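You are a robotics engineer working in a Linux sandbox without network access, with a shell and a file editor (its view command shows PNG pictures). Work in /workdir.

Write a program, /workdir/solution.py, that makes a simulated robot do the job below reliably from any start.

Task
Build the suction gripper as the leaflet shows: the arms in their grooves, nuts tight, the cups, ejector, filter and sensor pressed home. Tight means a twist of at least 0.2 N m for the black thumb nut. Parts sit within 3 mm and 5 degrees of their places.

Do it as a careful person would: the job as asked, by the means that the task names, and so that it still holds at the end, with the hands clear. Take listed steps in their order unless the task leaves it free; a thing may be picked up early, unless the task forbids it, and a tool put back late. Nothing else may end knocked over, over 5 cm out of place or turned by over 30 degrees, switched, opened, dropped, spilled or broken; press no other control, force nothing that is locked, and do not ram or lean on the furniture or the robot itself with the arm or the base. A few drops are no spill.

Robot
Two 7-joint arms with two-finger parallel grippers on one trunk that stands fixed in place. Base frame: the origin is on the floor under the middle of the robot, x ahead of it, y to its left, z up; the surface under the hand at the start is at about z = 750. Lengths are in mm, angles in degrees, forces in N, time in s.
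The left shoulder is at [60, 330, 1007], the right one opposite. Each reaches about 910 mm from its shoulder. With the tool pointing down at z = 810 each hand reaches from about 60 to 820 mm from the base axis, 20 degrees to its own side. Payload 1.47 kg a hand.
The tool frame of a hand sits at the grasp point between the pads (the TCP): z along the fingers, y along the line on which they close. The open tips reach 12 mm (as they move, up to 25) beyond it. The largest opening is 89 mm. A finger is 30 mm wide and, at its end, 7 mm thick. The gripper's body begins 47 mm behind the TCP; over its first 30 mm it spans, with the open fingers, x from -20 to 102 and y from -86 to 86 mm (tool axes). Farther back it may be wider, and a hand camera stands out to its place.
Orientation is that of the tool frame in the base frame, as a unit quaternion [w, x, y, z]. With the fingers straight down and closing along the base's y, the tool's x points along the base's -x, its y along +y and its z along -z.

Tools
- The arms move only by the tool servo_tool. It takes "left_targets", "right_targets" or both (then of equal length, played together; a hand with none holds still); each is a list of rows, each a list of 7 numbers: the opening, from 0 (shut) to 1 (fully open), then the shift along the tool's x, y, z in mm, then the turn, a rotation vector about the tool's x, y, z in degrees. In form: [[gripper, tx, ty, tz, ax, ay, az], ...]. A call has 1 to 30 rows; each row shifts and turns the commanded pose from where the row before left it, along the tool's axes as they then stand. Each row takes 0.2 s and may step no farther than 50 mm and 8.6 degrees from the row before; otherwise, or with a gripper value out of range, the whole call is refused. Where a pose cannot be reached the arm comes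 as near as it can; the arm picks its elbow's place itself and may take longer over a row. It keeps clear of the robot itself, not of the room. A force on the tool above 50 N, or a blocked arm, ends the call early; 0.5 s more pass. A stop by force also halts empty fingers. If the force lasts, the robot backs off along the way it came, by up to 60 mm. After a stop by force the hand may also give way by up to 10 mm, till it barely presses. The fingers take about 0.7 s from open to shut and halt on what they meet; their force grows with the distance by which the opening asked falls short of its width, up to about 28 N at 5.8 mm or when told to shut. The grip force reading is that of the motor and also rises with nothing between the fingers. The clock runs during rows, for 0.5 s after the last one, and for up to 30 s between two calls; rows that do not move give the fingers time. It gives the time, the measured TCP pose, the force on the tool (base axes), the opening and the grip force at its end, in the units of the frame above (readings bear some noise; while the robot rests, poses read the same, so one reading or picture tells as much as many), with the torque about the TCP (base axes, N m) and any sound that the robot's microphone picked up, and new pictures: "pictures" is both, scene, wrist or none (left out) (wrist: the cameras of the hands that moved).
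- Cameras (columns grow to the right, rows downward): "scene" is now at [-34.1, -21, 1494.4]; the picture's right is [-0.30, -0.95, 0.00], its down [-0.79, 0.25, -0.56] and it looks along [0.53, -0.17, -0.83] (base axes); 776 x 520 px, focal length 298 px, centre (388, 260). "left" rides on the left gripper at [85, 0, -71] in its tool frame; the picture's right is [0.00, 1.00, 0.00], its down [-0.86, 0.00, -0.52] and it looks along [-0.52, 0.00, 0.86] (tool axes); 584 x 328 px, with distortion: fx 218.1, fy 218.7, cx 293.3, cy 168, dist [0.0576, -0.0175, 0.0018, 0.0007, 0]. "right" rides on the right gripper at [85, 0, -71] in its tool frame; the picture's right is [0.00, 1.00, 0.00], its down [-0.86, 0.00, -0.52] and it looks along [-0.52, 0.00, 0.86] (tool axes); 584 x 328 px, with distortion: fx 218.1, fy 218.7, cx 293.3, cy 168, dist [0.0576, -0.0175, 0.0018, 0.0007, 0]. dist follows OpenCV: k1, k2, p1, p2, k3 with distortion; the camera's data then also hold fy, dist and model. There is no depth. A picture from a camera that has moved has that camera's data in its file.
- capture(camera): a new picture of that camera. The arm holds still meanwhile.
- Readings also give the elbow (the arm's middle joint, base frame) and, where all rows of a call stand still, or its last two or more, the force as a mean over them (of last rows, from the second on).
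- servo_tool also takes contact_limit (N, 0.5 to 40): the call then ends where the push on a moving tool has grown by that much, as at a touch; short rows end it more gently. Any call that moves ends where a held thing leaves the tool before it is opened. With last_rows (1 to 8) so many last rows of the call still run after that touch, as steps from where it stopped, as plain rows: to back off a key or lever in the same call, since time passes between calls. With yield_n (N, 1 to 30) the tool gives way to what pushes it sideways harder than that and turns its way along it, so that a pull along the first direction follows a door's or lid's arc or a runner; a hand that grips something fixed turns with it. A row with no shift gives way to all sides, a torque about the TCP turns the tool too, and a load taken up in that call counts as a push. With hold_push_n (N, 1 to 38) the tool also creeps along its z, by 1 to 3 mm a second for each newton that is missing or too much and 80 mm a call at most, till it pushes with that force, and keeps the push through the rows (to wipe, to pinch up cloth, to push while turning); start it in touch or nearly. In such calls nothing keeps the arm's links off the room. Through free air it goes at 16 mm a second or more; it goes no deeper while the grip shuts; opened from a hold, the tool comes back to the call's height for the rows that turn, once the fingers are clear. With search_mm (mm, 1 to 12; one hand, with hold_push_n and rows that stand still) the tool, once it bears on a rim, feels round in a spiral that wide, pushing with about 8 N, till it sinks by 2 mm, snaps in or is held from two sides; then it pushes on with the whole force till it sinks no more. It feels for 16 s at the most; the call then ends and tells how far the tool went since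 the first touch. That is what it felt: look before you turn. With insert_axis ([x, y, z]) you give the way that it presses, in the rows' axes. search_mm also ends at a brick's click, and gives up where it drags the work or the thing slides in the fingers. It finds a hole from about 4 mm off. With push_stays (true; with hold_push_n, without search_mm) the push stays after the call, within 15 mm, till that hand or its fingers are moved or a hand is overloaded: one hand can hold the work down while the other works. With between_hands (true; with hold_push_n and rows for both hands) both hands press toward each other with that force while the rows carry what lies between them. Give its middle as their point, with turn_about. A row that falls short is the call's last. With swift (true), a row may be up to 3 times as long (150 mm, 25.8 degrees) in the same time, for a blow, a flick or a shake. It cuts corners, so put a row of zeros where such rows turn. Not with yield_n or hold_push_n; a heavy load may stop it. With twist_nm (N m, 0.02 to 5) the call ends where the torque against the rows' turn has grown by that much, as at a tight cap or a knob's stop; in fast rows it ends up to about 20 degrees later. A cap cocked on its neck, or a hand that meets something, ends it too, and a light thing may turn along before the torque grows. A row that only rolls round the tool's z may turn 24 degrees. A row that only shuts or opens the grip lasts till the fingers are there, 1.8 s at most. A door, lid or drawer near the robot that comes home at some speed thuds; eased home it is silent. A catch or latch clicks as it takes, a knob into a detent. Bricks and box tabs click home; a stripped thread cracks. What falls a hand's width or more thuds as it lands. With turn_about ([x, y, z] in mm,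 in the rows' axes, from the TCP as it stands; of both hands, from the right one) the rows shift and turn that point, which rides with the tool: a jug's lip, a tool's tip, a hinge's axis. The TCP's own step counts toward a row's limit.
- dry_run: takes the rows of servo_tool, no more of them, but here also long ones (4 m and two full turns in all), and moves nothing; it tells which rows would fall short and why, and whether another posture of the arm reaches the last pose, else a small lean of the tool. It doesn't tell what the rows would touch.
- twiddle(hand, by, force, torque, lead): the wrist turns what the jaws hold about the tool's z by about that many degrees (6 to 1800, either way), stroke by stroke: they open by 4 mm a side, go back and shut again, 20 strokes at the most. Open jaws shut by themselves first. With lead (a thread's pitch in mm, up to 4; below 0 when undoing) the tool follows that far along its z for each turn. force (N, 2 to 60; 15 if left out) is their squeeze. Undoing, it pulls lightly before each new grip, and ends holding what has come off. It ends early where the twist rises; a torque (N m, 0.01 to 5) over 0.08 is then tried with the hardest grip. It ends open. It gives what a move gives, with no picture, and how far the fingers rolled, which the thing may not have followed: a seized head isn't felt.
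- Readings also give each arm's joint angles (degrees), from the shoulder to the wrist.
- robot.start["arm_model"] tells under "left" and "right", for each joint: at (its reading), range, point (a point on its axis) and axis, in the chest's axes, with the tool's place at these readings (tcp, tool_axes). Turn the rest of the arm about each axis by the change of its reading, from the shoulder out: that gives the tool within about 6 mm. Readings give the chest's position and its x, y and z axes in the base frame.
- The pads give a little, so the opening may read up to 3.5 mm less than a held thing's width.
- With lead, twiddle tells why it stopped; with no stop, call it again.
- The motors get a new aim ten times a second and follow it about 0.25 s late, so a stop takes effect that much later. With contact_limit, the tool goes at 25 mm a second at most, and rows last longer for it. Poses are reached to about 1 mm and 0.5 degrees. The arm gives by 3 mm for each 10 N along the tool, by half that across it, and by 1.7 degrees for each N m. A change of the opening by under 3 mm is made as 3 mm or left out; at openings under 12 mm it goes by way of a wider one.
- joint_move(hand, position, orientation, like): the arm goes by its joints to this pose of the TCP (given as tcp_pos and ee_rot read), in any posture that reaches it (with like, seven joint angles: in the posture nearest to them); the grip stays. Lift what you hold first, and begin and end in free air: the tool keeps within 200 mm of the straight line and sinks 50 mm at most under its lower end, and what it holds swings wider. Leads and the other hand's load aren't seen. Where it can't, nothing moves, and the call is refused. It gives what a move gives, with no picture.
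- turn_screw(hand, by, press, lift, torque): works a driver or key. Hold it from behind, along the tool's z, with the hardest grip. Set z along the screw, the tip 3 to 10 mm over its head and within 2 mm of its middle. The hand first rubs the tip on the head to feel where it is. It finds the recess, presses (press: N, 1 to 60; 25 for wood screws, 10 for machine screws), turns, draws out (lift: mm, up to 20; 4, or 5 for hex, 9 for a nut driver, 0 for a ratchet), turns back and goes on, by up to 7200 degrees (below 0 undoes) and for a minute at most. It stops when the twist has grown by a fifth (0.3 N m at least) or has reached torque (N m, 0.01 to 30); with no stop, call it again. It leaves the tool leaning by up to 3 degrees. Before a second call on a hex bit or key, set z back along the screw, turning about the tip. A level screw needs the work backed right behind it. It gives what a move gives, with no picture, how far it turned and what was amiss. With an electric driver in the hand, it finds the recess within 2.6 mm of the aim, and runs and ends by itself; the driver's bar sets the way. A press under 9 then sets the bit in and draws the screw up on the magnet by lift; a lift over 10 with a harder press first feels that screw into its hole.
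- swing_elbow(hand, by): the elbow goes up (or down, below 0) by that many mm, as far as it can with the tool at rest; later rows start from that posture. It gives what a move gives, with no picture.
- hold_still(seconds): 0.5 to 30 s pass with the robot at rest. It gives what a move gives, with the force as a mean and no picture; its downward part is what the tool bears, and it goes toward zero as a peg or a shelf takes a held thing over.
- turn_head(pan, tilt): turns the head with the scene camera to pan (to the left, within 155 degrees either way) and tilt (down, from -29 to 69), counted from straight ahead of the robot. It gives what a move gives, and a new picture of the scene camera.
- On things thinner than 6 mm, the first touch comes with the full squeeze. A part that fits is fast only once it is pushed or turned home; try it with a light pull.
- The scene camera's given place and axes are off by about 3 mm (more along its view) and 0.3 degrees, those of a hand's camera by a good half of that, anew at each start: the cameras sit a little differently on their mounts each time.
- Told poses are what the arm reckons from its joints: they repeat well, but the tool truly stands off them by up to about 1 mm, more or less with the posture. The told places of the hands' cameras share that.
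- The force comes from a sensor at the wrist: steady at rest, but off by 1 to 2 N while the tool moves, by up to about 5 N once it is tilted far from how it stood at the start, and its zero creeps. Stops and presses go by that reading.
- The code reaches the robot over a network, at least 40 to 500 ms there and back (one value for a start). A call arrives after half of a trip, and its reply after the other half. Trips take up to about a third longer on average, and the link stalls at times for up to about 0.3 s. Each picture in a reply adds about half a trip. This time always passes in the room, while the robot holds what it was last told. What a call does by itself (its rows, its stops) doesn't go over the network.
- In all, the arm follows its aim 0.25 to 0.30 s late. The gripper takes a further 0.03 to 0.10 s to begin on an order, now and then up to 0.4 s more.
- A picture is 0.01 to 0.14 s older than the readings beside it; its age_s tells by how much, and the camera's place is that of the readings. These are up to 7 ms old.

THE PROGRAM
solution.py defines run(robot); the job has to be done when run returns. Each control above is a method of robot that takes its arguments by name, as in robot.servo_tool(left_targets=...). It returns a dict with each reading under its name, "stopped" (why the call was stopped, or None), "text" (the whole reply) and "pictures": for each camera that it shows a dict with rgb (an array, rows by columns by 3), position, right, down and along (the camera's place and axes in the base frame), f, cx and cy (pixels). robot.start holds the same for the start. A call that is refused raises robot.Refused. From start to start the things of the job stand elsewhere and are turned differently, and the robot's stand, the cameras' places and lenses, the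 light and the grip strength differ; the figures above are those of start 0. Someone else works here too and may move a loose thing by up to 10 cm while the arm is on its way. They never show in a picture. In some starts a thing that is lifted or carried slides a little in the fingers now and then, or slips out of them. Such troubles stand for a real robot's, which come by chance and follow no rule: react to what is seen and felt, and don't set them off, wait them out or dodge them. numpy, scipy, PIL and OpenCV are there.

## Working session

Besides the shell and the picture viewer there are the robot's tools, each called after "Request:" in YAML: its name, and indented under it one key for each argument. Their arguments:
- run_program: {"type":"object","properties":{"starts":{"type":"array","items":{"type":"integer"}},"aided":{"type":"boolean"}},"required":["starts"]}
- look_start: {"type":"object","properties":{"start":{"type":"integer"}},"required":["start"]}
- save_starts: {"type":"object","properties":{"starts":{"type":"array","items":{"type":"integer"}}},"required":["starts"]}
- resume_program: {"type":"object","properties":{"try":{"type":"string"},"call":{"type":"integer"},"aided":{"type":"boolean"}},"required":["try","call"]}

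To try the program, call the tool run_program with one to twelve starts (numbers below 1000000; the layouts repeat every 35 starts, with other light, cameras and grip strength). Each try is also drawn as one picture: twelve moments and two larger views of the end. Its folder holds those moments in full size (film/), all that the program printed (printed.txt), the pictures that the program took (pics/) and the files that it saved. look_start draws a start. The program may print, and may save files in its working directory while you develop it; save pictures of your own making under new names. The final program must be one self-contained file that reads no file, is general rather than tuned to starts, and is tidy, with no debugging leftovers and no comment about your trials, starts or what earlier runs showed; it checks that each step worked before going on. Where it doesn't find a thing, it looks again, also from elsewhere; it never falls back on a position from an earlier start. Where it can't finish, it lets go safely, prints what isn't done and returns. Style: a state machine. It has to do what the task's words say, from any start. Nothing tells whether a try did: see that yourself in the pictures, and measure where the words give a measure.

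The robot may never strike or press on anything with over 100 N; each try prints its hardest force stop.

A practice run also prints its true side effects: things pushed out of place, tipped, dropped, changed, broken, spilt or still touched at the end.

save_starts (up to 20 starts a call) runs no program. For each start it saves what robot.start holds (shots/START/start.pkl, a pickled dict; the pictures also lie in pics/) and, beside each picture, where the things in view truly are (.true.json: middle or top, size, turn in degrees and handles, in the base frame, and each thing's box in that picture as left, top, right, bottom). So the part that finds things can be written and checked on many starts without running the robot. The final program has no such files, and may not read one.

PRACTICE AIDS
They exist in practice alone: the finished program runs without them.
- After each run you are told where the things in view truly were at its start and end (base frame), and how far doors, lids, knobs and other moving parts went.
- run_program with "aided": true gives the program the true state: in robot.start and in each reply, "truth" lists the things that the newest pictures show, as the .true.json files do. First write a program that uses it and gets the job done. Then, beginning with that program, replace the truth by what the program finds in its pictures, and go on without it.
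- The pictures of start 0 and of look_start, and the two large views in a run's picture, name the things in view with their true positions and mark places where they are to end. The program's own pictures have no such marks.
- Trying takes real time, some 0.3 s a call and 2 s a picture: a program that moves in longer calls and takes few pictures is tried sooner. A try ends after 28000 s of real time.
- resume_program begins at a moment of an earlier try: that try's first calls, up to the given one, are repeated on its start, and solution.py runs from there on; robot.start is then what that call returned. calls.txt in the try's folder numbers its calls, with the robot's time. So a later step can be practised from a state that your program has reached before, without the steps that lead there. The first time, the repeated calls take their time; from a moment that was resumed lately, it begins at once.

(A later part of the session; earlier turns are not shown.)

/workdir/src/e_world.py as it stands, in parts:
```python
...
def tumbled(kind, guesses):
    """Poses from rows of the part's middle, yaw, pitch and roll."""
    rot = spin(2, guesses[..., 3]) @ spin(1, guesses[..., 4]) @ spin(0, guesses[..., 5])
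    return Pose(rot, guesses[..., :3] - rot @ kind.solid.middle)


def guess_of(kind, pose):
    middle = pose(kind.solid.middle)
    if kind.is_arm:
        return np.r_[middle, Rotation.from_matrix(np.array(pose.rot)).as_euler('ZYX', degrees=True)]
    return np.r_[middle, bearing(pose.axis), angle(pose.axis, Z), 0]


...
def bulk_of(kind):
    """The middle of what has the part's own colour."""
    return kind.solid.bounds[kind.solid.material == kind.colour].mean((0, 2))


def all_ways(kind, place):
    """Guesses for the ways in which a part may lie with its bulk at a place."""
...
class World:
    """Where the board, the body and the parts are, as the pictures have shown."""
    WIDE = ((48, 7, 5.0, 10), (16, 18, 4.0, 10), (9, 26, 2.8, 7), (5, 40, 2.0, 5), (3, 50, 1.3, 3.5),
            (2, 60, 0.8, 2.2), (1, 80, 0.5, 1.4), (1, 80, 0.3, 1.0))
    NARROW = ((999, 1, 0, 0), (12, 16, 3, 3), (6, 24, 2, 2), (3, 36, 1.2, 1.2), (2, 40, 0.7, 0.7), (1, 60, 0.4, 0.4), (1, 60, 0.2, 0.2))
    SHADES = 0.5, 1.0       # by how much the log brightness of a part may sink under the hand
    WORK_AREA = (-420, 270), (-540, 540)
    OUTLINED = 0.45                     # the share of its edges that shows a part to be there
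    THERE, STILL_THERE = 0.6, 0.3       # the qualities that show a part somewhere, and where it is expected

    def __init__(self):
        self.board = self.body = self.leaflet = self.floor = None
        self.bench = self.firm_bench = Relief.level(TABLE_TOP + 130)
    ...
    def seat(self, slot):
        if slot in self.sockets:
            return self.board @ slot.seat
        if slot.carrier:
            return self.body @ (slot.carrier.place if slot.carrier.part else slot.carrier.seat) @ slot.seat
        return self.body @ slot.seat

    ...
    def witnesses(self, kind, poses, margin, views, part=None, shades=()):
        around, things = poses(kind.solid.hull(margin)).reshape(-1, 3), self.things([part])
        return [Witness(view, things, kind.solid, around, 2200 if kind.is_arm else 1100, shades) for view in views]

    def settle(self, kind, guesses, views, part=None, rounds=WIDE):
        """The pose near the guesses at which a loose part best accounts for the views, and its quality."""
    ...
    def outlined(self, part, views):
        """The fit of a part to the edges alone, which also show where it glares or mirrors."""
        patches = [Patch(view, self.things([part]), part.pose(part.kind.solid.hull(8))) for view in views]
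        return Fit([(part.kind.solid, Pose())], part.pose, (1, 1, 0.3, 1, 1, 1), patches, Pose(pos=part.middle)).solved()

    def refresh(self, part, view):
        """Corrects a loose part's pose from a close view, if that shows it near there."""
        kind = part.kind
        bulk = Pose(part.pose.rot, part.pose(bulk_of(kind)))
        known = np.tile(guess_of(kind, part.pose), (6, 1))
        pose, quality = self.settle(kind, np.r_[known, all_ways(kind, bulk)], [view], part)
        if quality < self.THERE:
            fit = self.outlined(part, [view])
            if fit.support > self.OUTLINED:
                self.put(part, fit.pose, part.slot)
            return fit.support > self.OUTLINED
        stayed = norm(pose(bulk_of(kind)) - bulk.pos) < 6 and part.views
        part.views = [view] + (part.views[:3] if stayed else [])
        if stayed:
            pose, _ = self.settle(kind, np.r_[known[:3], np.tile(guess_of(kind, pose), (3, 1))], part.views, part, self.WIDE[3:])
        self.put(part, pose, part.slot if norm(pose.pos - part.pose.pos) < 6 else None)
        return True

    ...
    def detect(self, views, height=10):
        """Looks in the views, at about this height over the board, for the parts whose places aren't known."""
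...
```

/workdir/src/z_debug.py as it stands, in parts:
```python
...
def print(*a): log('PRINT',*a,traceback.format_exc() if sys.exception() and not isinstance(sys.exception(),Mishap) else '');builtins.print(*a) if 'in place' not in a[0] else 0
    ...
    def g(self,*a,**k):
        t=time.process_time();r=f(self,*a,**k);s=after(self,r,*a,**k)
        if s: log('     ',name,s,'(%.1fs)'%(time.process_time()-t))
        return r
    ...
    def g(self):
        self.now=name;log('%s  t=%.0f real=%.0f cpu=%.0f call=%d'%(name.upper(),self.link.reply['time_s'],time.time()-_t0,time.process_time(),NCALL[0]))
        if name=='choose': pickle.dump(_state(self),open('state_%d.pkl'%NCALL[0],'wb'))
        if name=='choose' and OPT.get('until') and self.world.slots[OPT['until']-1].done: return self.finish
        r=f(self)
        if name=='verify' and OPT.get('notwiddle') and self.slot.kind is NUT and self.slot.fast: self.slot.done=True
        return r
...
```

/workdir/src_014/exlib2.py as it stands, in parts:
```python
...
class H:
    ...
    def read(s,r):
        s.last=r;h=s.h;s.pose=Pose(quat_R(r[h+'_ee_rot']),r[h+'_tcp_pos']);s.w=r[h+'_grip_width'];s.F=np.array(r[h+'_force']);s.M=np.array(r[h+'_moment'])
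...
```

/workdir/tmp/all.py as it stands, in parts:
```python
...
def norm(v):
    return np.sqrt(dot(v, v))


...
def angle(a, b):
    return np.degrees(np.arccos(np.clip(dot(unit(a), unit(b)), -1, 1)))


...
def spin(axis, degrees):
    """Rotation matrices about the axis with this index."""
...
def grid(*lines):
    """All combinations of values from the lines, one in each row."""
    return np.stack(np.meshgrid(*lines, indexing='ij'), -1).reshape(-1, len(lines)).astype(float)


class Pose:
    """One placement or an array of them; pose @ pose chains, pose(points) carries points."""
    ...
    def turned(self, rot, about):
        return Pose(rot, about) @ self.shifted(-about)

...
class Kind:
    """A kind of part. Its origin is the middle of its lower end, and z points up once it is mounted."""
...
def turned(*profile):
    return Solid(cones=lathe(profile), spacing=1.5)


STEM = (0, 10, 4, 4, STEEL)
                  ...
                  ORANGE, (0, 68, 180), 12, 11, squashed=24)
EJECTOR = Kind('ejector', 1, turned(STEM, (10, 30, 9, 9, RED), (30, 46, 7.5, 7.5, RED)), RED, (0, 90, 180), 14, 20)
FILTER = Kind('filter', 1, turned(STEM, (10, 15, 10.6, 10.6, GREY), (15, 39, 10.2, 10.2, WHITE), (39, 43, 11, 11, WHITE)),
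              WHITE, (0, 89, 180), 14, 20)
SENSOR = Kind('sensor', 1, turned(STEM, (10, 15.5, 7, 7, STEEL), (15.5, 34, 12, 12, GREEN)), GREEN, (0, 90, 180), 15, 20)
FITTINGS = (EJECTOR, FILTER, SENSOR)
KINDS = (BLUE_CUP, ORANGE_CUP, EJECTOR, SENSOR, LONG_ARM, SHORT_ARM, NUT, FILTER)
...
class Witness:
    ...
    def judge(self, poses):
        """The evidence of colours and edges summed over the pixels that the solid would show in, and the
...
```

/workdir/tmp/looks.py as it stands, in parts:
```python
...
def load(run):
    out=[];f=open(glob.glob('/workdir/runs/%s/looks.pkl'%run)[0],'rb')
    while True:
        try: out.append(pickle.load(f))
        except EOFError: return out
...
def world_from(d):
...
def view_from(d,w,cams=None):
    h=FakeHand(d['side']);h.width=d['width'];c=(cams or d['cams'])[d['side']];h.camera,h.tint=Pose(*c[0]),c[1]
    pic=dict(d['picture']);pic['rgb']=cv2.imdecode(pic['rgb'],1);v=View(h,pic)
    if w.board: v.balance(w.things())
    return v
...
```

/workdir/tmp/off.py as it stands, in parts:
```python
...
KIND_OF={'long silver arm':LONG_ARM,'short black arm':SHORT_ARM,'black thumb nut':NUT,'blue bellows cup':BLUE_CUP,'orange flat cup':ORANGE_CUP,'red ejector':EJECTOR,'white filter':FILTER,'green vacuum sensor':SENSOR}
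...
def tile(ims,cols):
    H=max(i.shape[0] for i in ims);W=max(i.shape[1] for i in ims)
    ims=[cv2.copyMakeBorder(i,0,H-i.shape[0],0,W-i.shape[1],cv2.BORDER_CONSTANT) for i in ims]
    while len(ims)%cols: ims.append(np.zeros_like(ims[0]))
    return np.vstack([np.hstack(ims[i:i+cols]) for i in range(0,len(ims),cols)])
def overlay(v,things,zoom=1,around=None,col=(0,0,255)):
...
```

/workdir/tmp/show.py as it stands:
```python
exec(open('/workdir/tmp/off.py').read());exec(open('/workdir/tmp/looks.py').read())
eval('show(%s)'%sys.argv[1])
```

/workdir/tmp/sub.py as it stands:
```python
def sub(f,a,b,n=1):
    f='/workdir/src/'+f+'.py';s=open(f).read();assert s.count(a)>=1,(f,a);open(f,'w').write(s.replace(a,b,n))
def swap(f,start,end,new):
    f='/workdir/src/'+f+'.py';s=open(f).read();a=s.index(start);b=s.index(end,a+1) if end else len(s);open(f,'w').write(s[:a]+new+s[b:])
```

```bash
cd /workdir && python tmp/show.py "'015_start22',[107,124,128,141,94,79],zoom=4,size=24,cols=6"; sed -n 200,310p src/d_vision.py
```

```text
        contrast = norm(shade[self.one] - shade[self.other])
        self.edges = (EDGE_WORTH / step * (contrast / (contrast + 0.06 * step ** 0.5) - 0.55)).astype(np.float32)

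    def judge(self, poses):
        """The evidence of colours and edges summed over the pixels that the solid would show in, and the
        number of pixels that it would cover."""
        depth, faces = self.solid.cast(poses, self.eye, self.rays)
        covered, seen = np.isfinite(depth), depth < self.nearest
        colours = (self.evidence[faces, np.arange(len(self.rays))] * seen).sum(-1)
        faces = (faces + 1) * seen
        edges = (faces[..., self.one] != faces[..., self.other]) @ self.edges
        return (colours + edges) * self.area, covered.sum(-1) * self.area


def trace_edges(patch, solid, pose, reach):
    """Looks for the solid's edges up to reach pixels from where they should show. For each edge point that
    should show it gives the point, how its pixel moves across the edge with it, the offset found and a weight."""
    view, camera = patch.view, patch.view.camera
    points, tangents = solid.edges(pose.inverse()(camera.pos))
    points, tangents = pose(points), tangents @ pose.rot.T
    pixels, depths = view.project(points)
    keep = view.frames(pixels, 4) & (depths > 20)
    points, tangents, pixels, depths = points[keep], tangents[keep], pixels[keep], depths[keep]
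    normals = unit(view.project(points + 0.1 * tangents)[0] - pixels)[:, ::-1] * (1, -1)
    probes = pixels + vec(0, 0.7, -0.7)[:, None, None] * normals
    own, faces = solid.cast(pose, camera.pos, view.rays(probes.reshape(-1, 2)))
    own, material = own.reshape(3, -1), solid.material[faces.reshape(3, -1) // 3]
    material = np.where(np.isfinite(own), material, patch.look_up(patch.material, probes))
    own = np.minimum(own, 1e4)
    hidden = patch.look_up(patch.nearest, pixels + vec(0, 1.5, -1.5)[:, None, None] * normals).min(0) < depths - 5
    keep = ~hidden & (own[0] > depths - 2.3) & ((material[1] != material[2]) | (abs(own[1] - own[2]) > 4))
    if not keep.any():
        return np.zeros((0, 3)), np.zeros((0, 3)), np.zeros(0), np.zeros(0)
    points, pixels, depths, normals, sides = points[keep], pixels[keep], depths[keep], normals[keep], material[1:, keep]

    steps = np.arange(-reach - 0.5, reach + 0.6, 0.5)
    profile = view.sample(view.smooth, pixels[:, None] + steps[:, None] * normals[:, None], cv2.INTER_CUBIC) * view.gain
    change, steps = profile[:, 2:] - profile[:, :-2], steps[1:-1]
    contrast = usual_rgb(sides[0]) - usual_rgb(sides[1])
    foreseen = (norm(contrast) > 70) & ~np.isin(sides, VARIED).any(0)
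    strength = np.where(foreseen[:, None], dot(change, unit(contrast)[:, None]), norm(change))
    peak = np.clip((strength * np.exp(-0.5 * (steps / reach) ** 2)).argmax(1), 1, len(steps) - 2)
    before, top, after = (strength[np.arange(len(peak)), peak + k] for k in (-1, 0, 1))
    offsets = steps[peak] + 0.5 * np.clip(0.5 * (before - after) / np.minimum(before - 2 * top + after, -1e-6), -1, 1)
    weights = np.minimum(top / 30, 1) * ((top >= np.maximum(before, after) - 1) & (top > 7))
    slope = np.c_[view.focal * normals, -dot(pixels - view.centre, normals)] / depths[:, None]
    return points, slope @ camera.rot.T, offsets, weights


class Fit:
    """A rigid group of (solid, place) whose pose is to be fitted to the edges in some patches. spread is the doubt
    about it for each of six moves: shifts and turns in frame, by default along its axes. A carried group rides
    with the tool."""

    def __init__(self, members, pose, spread, patches=(), frame=None, moves=np.eye(6), carried=False):
        self.members, self.patches, self.moves, self.carried = members, patches, moves, carried
        self.frame = pose if frame is None else frame
        self.local = self.frame.inverse() @ pose
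        self.spread, self.moved = np.array(spread, float), np.zeros(6)
        self.support = 0.0      # the share of its edges that show

    def pose_after(self, moved):
        rows = moved @ self.moves
        return self.frame @ Pose(turn(rows[..., 3:]), rows[..., :3]) @ self.local

    @property
    def pose(self):
        return self.pose_after(self.moved)

    def lever(self, points, slopes, base):
        frame = base @ self.frame
        arms = points - frame((self.moved @ self.moves)[:3])
        return np.c_[slopes @ frame.rot, np.radians(np.cross(arms, slopes) @ frame.rot)] @ self.moves.T

    def solved(self, reaches=(4, 3, 2, 2)):
        fit_edges([self], reaches)
        return self


def fit_edges(fits, reaches, cameras=None):
    """Moves the fits, and those of the hands' cameras if given, till the edges meet those in the pictures."""
    cameras = cameras or {}
    every = [*fits, *cameras.values()]
    columns = {fit: np.s_[6 * i:6 * i + 6] for i, fit in enumerate(every)}
    stiffness = np.concatenate([fit.spread for fit in every]) ** -2
    for reach in reaches:
        normal, pull = np.diag(stiffness), -stiffness * np.concatenate([fit.moved for fit in every])
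        for fit in fits:
            found = [np.zeros(0, bool)]
            for patch, (solid, place) in itertools.product(fit.patches, fit.members):
                view = patch.view
                base = view.tool if fit.carried else Pose()
                points, slopes, offsets, weights = trace_edges(patch, solid, base @ fit.pose @ place, reach)
                found.append((weights > 0) & (abs(offsets) < 1))
                lever = np.zeros((len(points), len(pull)))
                lever[:, columns[fit]] = fit.lever(points, slopes, base)
                if view.hand in cameras:
                    lever[:, columns[cameras[view.hand]]] = -cameras[view.hand].lever(points, slopes, view.tool)
                weights = 2 * weights / (1 + (offsets / (0.2 * reach)) ** 2) / (1 + len(points) / 400)
                normal += lever.T @ (lever * weights[:, None])
                pull += lever.T @ (weights * offsets)
            found = np.concatenate(found)
            fit.support = found.sum() / max(len(found), 20)
        step = np.linalg.solve(normal, pull)
        for fit in every:
            fit.moved += step[columns[fit]]
        for hand, fit in cameras.items():
            hand.camera = fit.pose
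```

View /workdir/tmp/o.png

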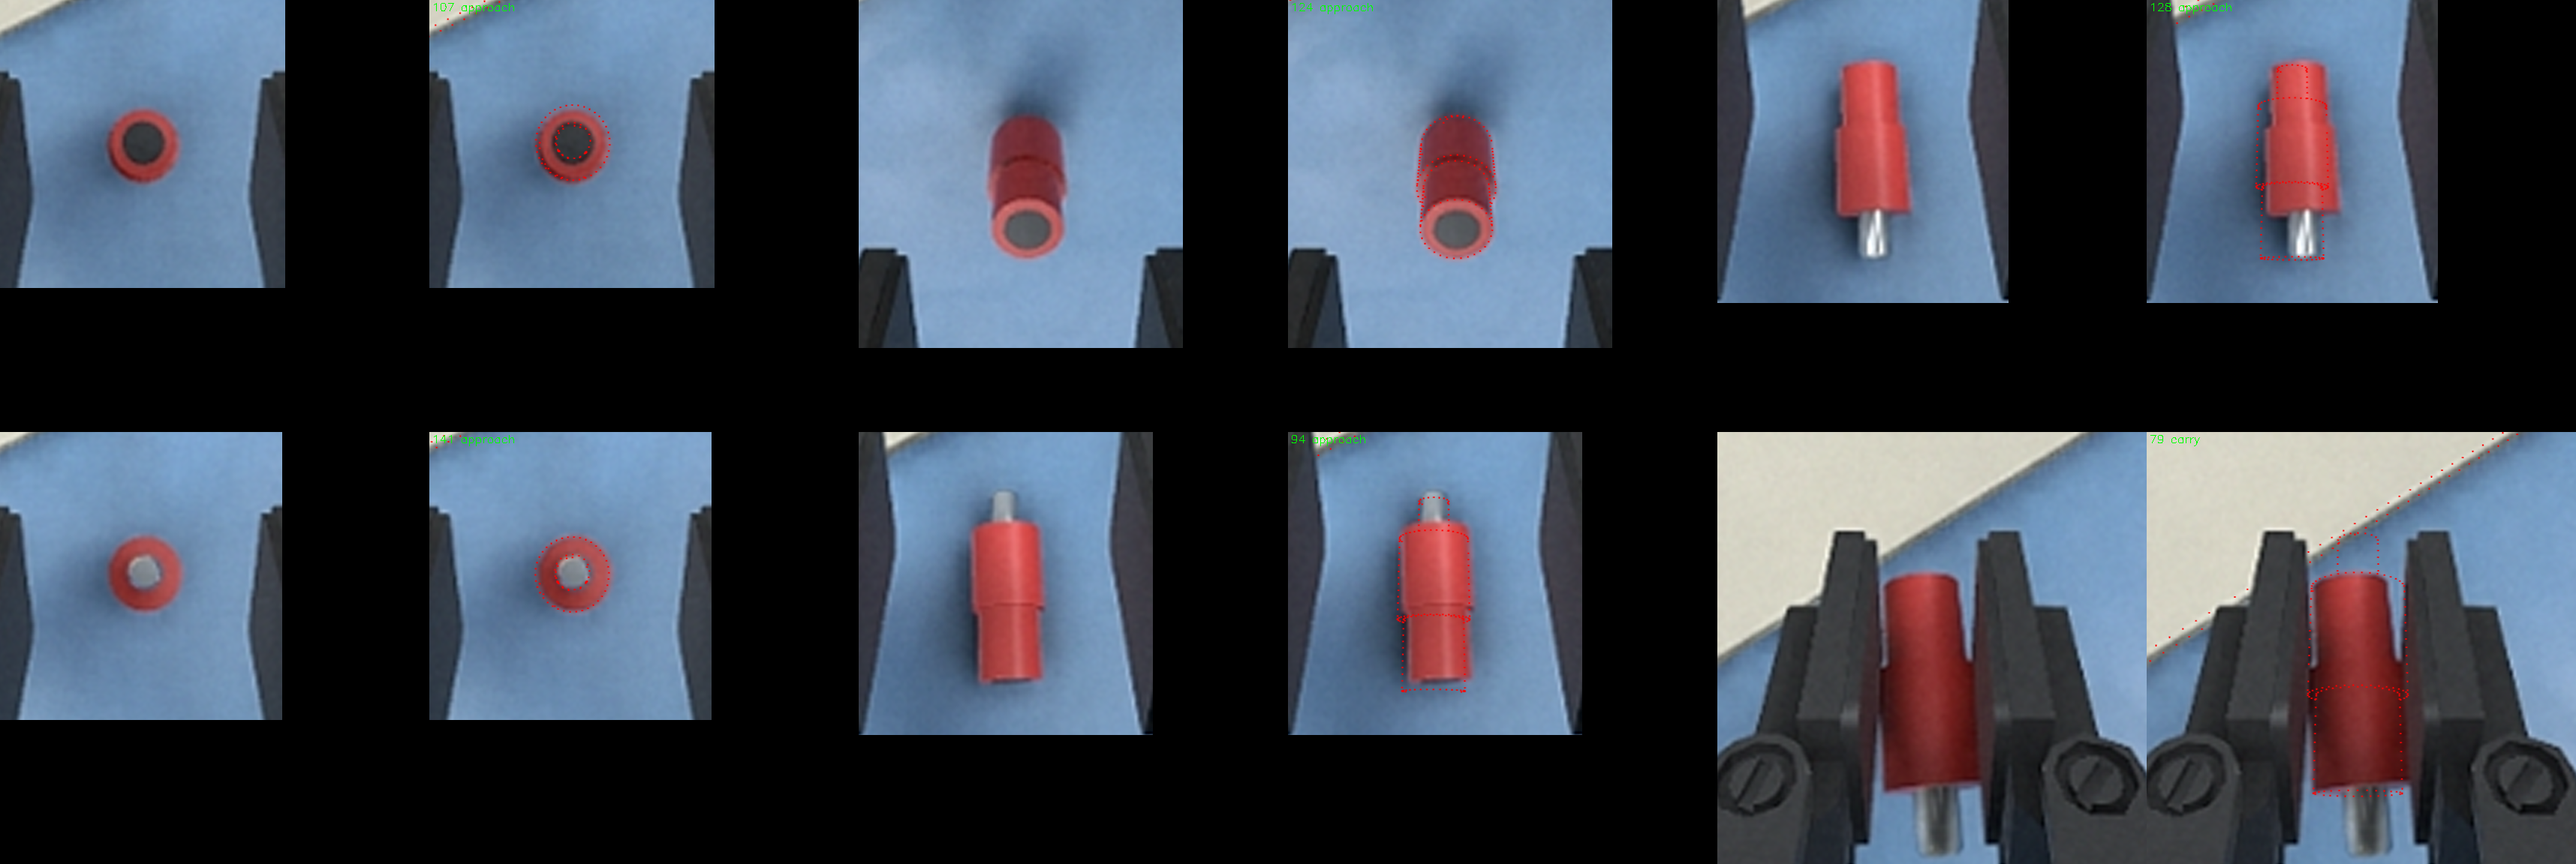

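```bash
cd /workdir && cat > tmp/t11.py <<'E'
exec(open('/workdir/tmp/off.py').read());exec(open('/workdir/tmp/looks.py').read())
L=load('015_start22')
for n in 128,78,77,107,124:
    d=L[n];w=world_from(d);v=view_from(d,w);p=w.parts[d['part']];k=p.kind
    print(n,d['state'],guess_of(k,p.pose),[ (t['centre'],t['tilt']) for t in d['truth'] if 'ejector' in t['name']])
    if d['state']!='approach': continue
    bulk=Pose(p.pose.rot,p.pose(bulk_of(k)));G=np.r_[np.tile(guess_of(k,p.pose),(6,1)),all_ways(k,bulk)]
    pose,q=w.settle(k,G,[v],p);g=guess_of(k,pose);print('  all',g,q)
    f=g.copy();f[3]+=180;f[4]=180-f[4];f[:3]=pose(bulk_of(k))+tumbled(k,f).rot@(k.solid.middle-bulk_of(k))
    W=w.witnesses(k,tumbled(k,G),12,[v],p)
    for name,h in ('same',g),('flip',f):
        pose,q=w.settle(k,np.tile(h,(6,1)),[v],p,w.WIDE[3:]);print('  ',name,guess_of(k,pose),q,W[0].judge(pose))
E
python tmp/t11.py
```

```text
128 approach [400.     0.   759.47 150.    90.     0.  ] [([399.0, -2.0, 759.0], 90)]
  all [406.76  -6.56 759.47 151.86  90.     0.  ] 2.763401999402402
   same [407.33  -6.56 759.47 148.41  90.     0.  ] 2.1495314061842383 (np.float32(2716.1414), np.int64(1152))
   flip [398.78  -1.89 759.47 -26.99  89.11   0.  ] 2.8336352382058885 (np.float32(3167.183), np.int64(1232))
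78 approach [400.     0.   759.47 150.    90.     0.  ] [([400.0, -2.0, 759.0], 90)]
  all [407.74  -6.45 759.47 145.96  90.     0.  ] 2.7843379429408484
   same [408.36  -6.45 758.94 146.38  90.     0.  ] 2.215301819868311 (np.float32(2955.538), np.int64(1168))
   flip [400.29  -1.74 759.55 -29.45  89.64   0.  ] 2.8887931751527995 (np.float32(3779.5637), np.int64(1312))
77 set_down [399.63   1.   789.73 149.88 102.15   0.  ] [([398.0, 1.0, 789.0], 81)]
107 approach [401.23  -2.39 773.55 -12.04 179.39   0.  ] [([400.0, -2.0, 773.0], 0)]
  all [400.76  -2.39 773.47 -18.5  180.     0.  ] 1.4325845832498665
   same [400.54  -2.17 773.47 -13.82 180.     0.  ] 0.9346264724414873 (np.float32(658.9094), np.int64(468))
   flip [400.78  -1.95 773.59 153.09   1.99   0.  ] 1.2569837422823538 (np.float32(639.3635), np.int64(459))
124 approach [398.83   0.36 773.49  24.9    0.35   0.  ] [([398.0, 0.0, 773.0], 0)]
  all [395.46   2.09 773.84 105.59 178.2    0.  ] 2.4596589187095903
   same [395.28   2.67 773.67 -66.79 178.42   0.  ] 2.0790918357818726 (np.float32(2019.4714), np.int64(1024))
   flip [398.67   0.58 773.07   0.     0.     0.  ] 2.195785464442728 (np.float32(2186.0808), np.int64(1040))
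```

```bash
cd /workdir && cat > tmp/t12.py <<'E'
exec(open('/workdir/tmp/off.py').read());exec(open('/workdir/tmp/looks.py').read())
ims=[]
for run in '014_start43','014_start46','014_start58','014_start30':
    L=load(run);c=[d for d in L if d['state']=='verify' and d['slot']==14]
    if not c: continue
    d=c[-1];w=world_from(d);v=view_from(d,w)
    for i in 12,13,14:
        ims.append(overlay(v,[],4,w.seat(w.slots[i])(20*Z)+grid(*[(-20,20)]*3)))
    if len(ims)>=6: break
cv2.imwrite('tmp/o.png',tile(ims,6))
E
python tmp/t12.py
```

```text
Traceback (most recent call last):
  File "/workdir/tmp/t12.py", line 10, in <module>
    cv2.imwrite('tmp/o.png',tile(ims,6))
                            ~~~~^^^^^^^
  File "<string>", line 17, in tile
ValueError: max() iterable argument is empty
```

View /workdir/tmp/o.png

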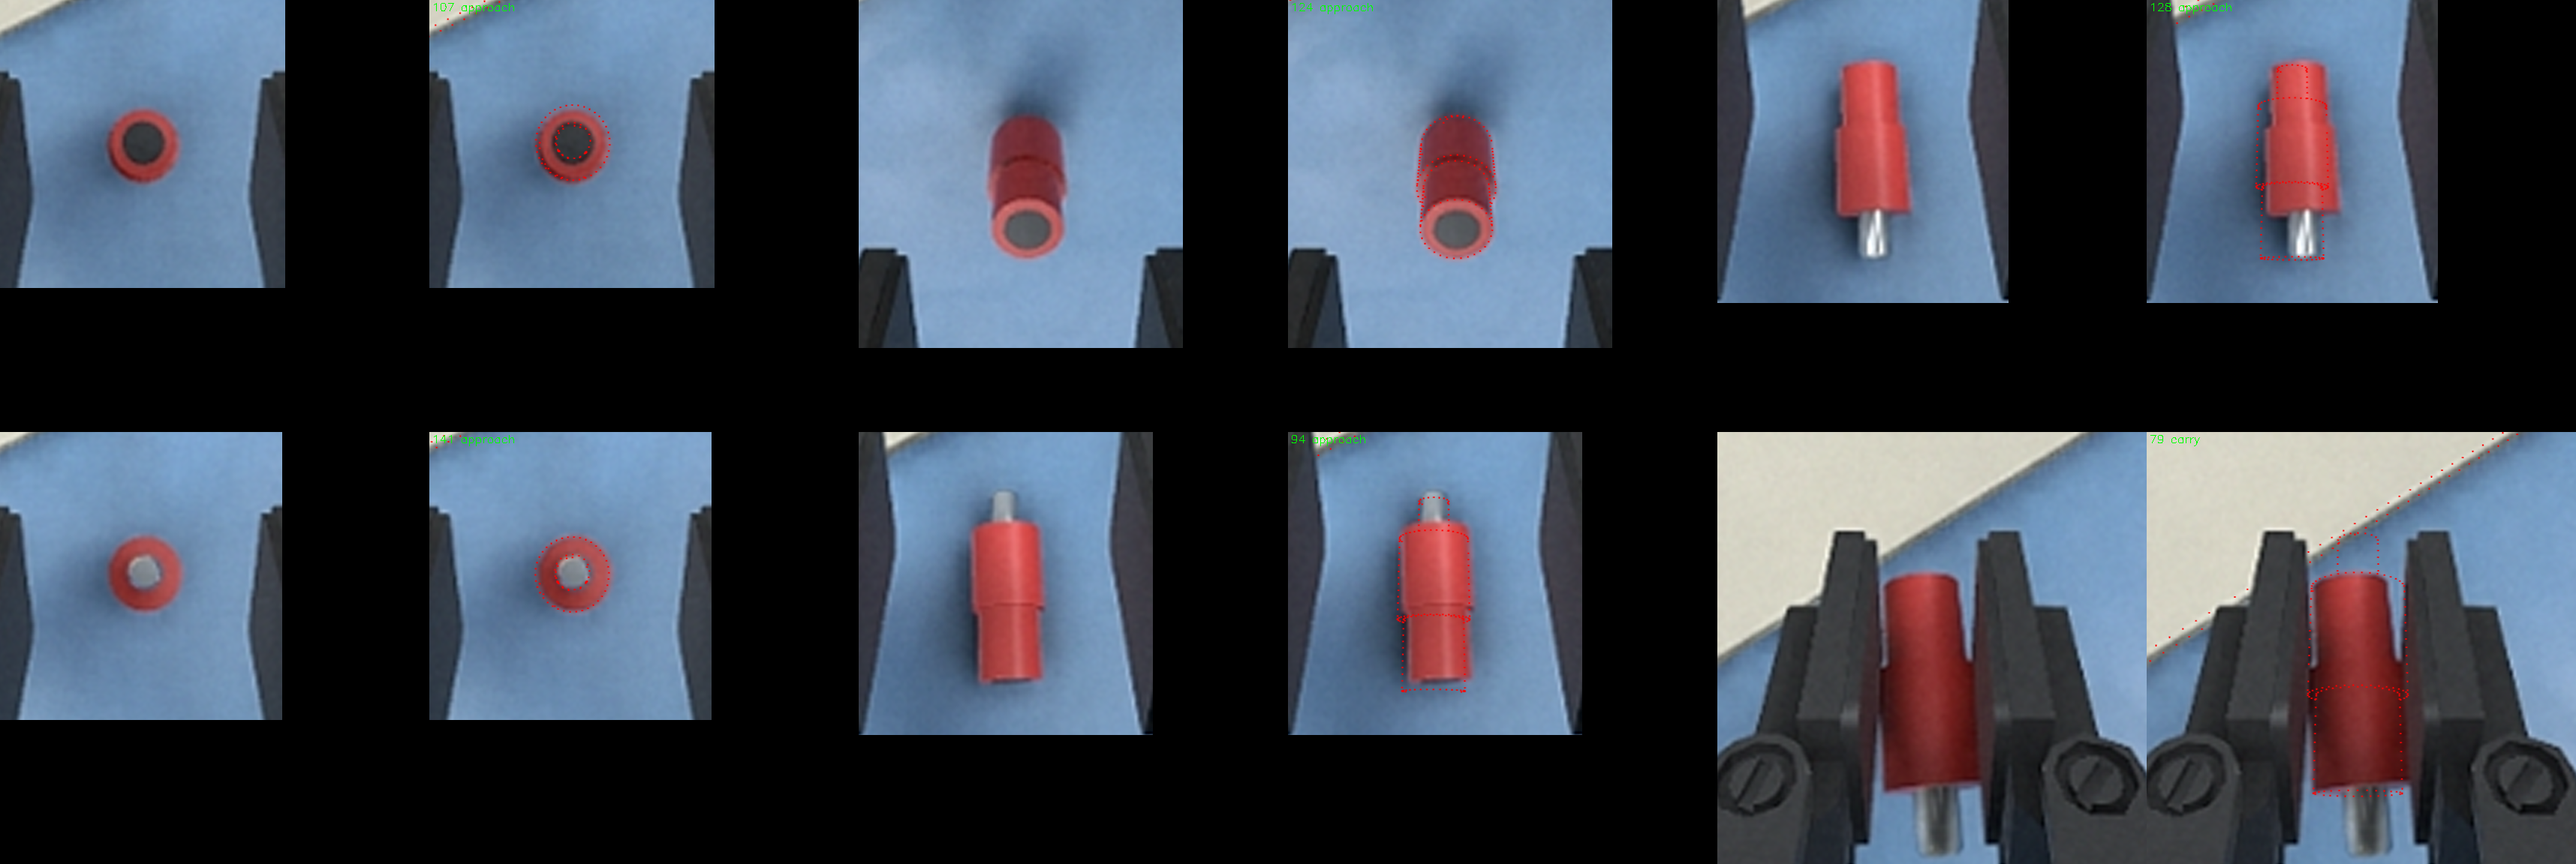

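```bash
cd /workdir && R=$(grep -l "is built" runs/014_*/log.txt | cut -d/ -f2 | head -2 | sed "s/.*/'&'/" | paste -sd,); echo $R; sed -i "s/^for run in .*/for run in $R:/; s/overlay(v,\[\],4/overlay(v,[],3/" tmp/t12.py && python tmp/t12.py && python -c "
import cv2;print(cv2.imread('/workdir/tmp/o.png').shape)"
```

```text
'014_start13','014_start20'
(285, 2412, 3)
```

View /workdir/tmp/o.png

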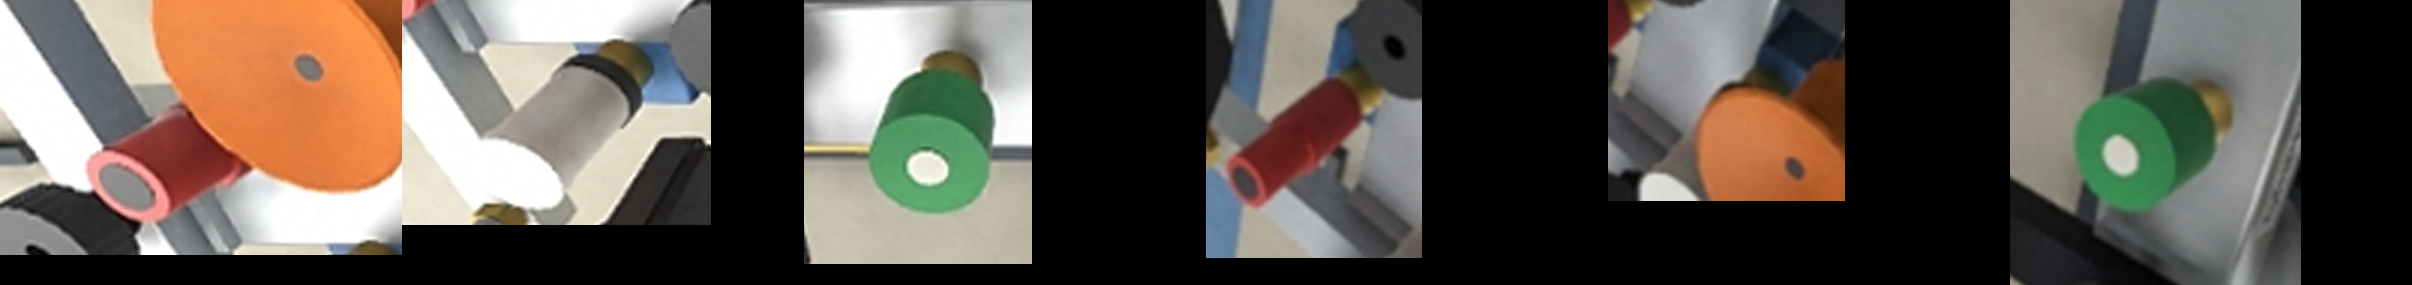

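```bash
cd /workdir && cat > tmp/t13.py <<'E'
# refresh on all stored approach looks, against truth
exec(open('/workdir/tmp/off.py').read());exec(open('/workdir/tmp/looks.py').read())
import collections
C=collections.Counter();t0=time.time()
for f in sorted(glob.glob('runs/%s/looks.pkl'%sys.argv[1])):
    run=f.split('/')[1];L=load(run)
    for n,d in enumerate(L):
        if d['state']!='approach' or d['part'] is None: continue
        k=KINDS[d['parts'][d['part']][0]]
        if len(sys.argv)>2 and k.name.split()[-1] not in sys.argv[2]: continue
        w=world_from(d);v=view_from(d,w);p=w.parts[d['part']];m0=p.middle
        T=[t for t in d['truth'] or [] if KIND_OF.get(t['name']) is k and 'centre' in t and norm(m0-t['centre'])<25]
        ok=w.refresh(p,v)
        if not T: C['none',ok]+=1;ok and print(run,n,k.name,'PHANTOM',p.middle);continue
        t=min(T,key=lambda t:norm(m0-t['centre']));e=p.middle-t['centre'];dt=angle(p.pose.axis,Z)-t['tilt']
        bad=not ok or norm(e)>4 or abs(dt)>14;C['there','bad' if bad else 'good']+=1
        if bad: print(run,n,k.name,ok,e,'tilt',t['tilt'],'est %.0f'%angle(p.pose.axis,Z))
print(C,time.time()-t0)
E
python - <<'E'
exec(open('/workdir/tmp/sub.py').read())
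sub('b_models',"""EJECTOR = Kind('ejector', 1, turned(STEM, (10, 30, 9, 9, RED), (30, 46, 7.5, 7.5, RED)), RED, (0, 90, 180), 14, 20)""",
"""EJECTOR = Kind('ejector', 1, turned(STEM, (10, 30, 9, 9, RED), (30, 46, 7.5, 7.5, RED), (46, 46.1, 5.2, 5.2, BLACK)),
               RED, (0, 90, 180), 14, 20)""")
sub('b_models',"""SENSOR = Kind('sensor', 1, turned(STEM, (10, 15.5, 7, 7, STEEL), (15.5, 34, 12, 12, GREEN)), GREEN, (0, 90, 180), 15, 20)""",
"""SENSOR = Kind('sensor', 1, turned(STEM, (10, 15.5, 7, 7, STEEL), (15.5, 34, 12, 12, GREEN), (34, 34.1, 4, 4, WHITE)),
              GREEN, (0, 90, 180), 15, 20)""")
sub('e_world',"""        stayed = norm(pose(bulk_of(kind)) - bulk.pos) < 6 and part.views
        part.views = [view] + (part.views[:3] if stayed else [])
        if stayed:
            pose, _ = self.settle(kind, np.r_[known[:3], np.tile(guess_of(kind, pose), (3, 1))], part.views, part, self.WIDE[3:])
""","""        stayed = norm(pose(bulk_of(kind)) - bulk.pos) < 6
        part.views = [view] + (part.views[:3] if stayed else [])
        end_for_end = pose @ Pose().turned(spin(1, 180), bulk_of(kind))
        rivals = [guess_of(kind, rival) for rival in (pose, end_for_end, part.pose if stayed else pose)]
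        pose, _ = self.settle(kind, np.array(2 * rivals), part.views, part, self.CLOSE)
""")
sub('e_world',"""    NARROW = (""","""    CLOSE = ((6, 40, 2.0, 5), (6, 30, 1.3, 3.5), (4, 30, 1.0, 2.5), *WIDE[5:])
    NARROW = (""")
E
(python tmp/t13.py '015_*' > tmp/a.txt &) ; python tmp/t13.py '014_*' > tmp/b.txt; sleep 5; cat tmp/a.txt tmp/b.txt
```

```text
Counter({('there', 'good'): 127}) 46.43568563461304
014_start13 144 filter True [-0.74 -6.76 -9.93] tilt 90 est 90
014_start13 145 filter True [-10.54  -0.13  -6.56] tilt 90 est 89
014_start13 146 filter True [ 1.81 -0.16 -5.18] tilt 90 est 88
014_start16 57 long arm True [ 0.1  -1.36  4.59] tilt 0 est 9
014_start16 66 long arm True [ 1.09 -1.63  4.69] tilt 0 est 9
014_start16 75 long arm True [-0.2  -0.46  4.09] tilt 0 est 4
014_start20 87 blue cup True [2.12 2.75 4.94] tilt 47 est 70
014_start20 88 blue cup True [3.14 2.38 3.11] tilt 47 est 71
014_start20 110 blue cup True [6.4  5.53 1.64] tilt 45 est 70
014_start20 111 blue cup True [1.84 2.69 3.47] tilt 45 est 70
014_start20 118 blue cup True [3.18 7.96 1.92] tilt 44 est 71
014_start20 119 blue cup True [5.88 6.17 3.09] tilt 44 est 70
014_start20 137 blue cup PHANTOM [ 792.25 -453.53  774.06]
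014_start27 10 blue cup PHANTOM [ 735.57 -184.02  774.37]
014_start30 29 long arm False [ 20.   -14.     0.65] tilt 0 est 0
014_start34 218 filter PHANTOM [675.96 319.38 841.59]
014_start34 219 filter PHANTOM [662.05 292.17 837.5 ]
014_start34 220 filter PHANTOM [671.42 297.33 833.6 ]
014_start34 236 filter PHANTOM [639.25 333.54 813.81]
014_start34 253 filter PHANTOM [640.21 334.77 829.41]
014_start34 304 filter PHANTOM [620.78 405.26 814.61]
014_start36 72 thumb nut PHANTOM [227.93 369.18 857.31]
014_start46 165 filter True [-0.55 -4.85 -3.81] tilt 58 est 10
014_start46 210 filter PHANTOM [671.83 340.61 859.94]
014_start46 253 filter PHANTOM [ 906.43 -369.57  931.8 ]
014_start46 254 filter PHANTOM [ 907.98 -370.5   932.4 ]
Counter({('there', 'good'): 216, ('none', np.False_): 20, ('there', 'bad'): 14, ('none', True): 12}) 91.57581877708435
```

```bash
cd /workdir && cat > tmp/t14.py <<'E'
# edge support of detections (each tour) and of refreshes, real against phantom
exec(open('/workdir/tmp/off.py').read());exec(open('/workdir/tmp/looks.py').read())
import collections
R=collections.defaultdict(list)
def real(k,m,truths,r=9): return any(KIND_OF.get(t['name']) is k and 'centre' in t and norm(m-t['centre'])<r for T in truths for t in T or [])
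for run in sys.argv[1:]:
    L=load(run);i=0
    while i<len(L):
        d=L[i]
        if d['state']=='approach' and d['part'] is not None:
            w=world_from(d);v=view_from(d,w);p=w.parts[d['part']]
            if w.refresh(p,v): R['refresh',p.kind.name,real(p.kind,p.middle,[d['truth']])].append(round(w.outlined(p,[v]).support,2))
        if d['state'] in('survey','search'):
            j=i
            while j<len(L) and L[j]['state']==d['state'] and j-i<10: j+=1
            if j<len(L) and L[j]['leaflet'] is not None and j-i>=8:
                e=L[j] if d['state']=='survey' else L[j-1];w=world_from(e);V=[view_from(x,w,e['cams']) for x in L[i:j]]
                if d['state']=='survey': w.parts=[]
                old=list(w.parts)
                for h in (10,) if d['state']=='survey' else (10,45,80): w.detect(V,h)
                for p in w.parts:
                    if p not in old: R['detect',p.kind.name,real(p.kind,p.middle,[x['truth'] for x in L[i:j]])].append(round(w.outlined(p,p.views).support,2))
            i=j-1
        i+=1
pickle.dump(R,open('tmp/t14_%s.pkl'%sys.argv[1],'wb'))
E
R=($(ls runs | grep ^014_)); (python tmp/t14.py ${R[@]:0:6} &  python tmp/t14.py ${R[@]:6:6}; wait); python - <<'E'
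import pickle,glob,collections,numpy as np
R=collections.defaultdict(list)
for f in glob.glob('/workdir/tmp/t14_*.pkl'):
    for k,v in pickle.load(open(f,'rb')).items(): R[k]+=[float(x) for x in v]
for k in sorted(R): print(k,len(R[k]),sorted(R[k])[:7] if k[2] else sorted(R[k])[::-1][:9],np.median(R[k]))
E
```

```text
('detect', 'blue cup', True) 48 [0.43, 0.62, 0.62, 0.65, 0.67, 0.68, 0.69] 0.75
('detect', 'ejector', True) 49 [0.39, 0.43, 0.44, 0.48, 0.48, 0.49, 0.53] 0.73
('detect', 'filter', False) 15 [0.41, 0.38, 0.36, 0.33, 0.22, 0.21, 0.17, 0.12, 0.07] 0.12
('detect', 'filter', True) 12 [0.75, 0.76, 0.78, 0.81, 0.81, 0.82, 0.83] 0.825
('detect', 'long arm', False) 2 [0.71, 0.41] 0.5599999999999999
('detect', 'long arm', True) 27 [0.52, 0.63, 0.64, 0.64, 0.65, 0.66, 0.66] 0.71
('detect', 'orange cup', True) 24 [0.75, 0.83, 0.87, 0.87, 0.91, 0.91, 0.91] 0.93
('detect', 'sensor', True) 12 [0.6, 0.6, 0.61, 0.64, 0.64, 0.72, 0.74] 0.73
('detect', 'short arm', True) 12 [0.56, 0.62, 0.64, 0.7, 0.7, 0.72, 0.72] 0.72
('detect', 'thumb nut', False) 11 [0.49, 0.43, 0.42, 0.41, 0.36, 0.31, 0.2, 0.14, 0.11] 0.31
('detect', 'thumb nut', True) 36 [0.73, 0.75, 0.76, 0.78, 0.79, 0.79, 0.8] 0.9
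('refresh', 'blue cup', False) 1 [0.37] 0.37
('refresh', 'blue cup', True) 58 [0.36, 0.54, 0.57, 0.6, 0.61, 0.62, 0.62] 0.73
('refresh', 'ejector', True) 21 [0.68, 0.72, 0.75, 0.76, 0.77, 0.77, 0.78] 0.81
('refresh', 'filter', False) 11 [0.58, 0.55, 0.2, 0.17, 0.17, 0.12, 0.08, 0.06, 0.04] 0.12
('refresh', 'filter', True) 17 [0.57, 0.69, 0.72, 0.72, 0.74, 0.78, 0.8] 0.82
('refresh', 'long arm', True) 47 [0.31, 0.34, 0.41, 0.41, 0.52, 0.56, 0.57] 0.8
('refresh', 'orange cup', True) 20 [0.84, 0.87, 0.88, 0.89, 0.89, 0.9, 0.91] 0.925
('refresh', 'sensor', True) 11 [0.37, 0.51, 0.57, 0.63, 0.64, 0.65, 0.66] 0.65
('refresh', 'short arm', True) 18 [0.63, 0.65, 0.65, 0.66, 0.68, 0.71, 0.71] 0.73
('refresh', 'thumb nut', False) 1 [0.23] 0.23
('refresh', 'thumb nut', True) 36 [0.66, 0.85, 0.85, 0.86, 0.87, 0.88, 0.88] 0.93
```

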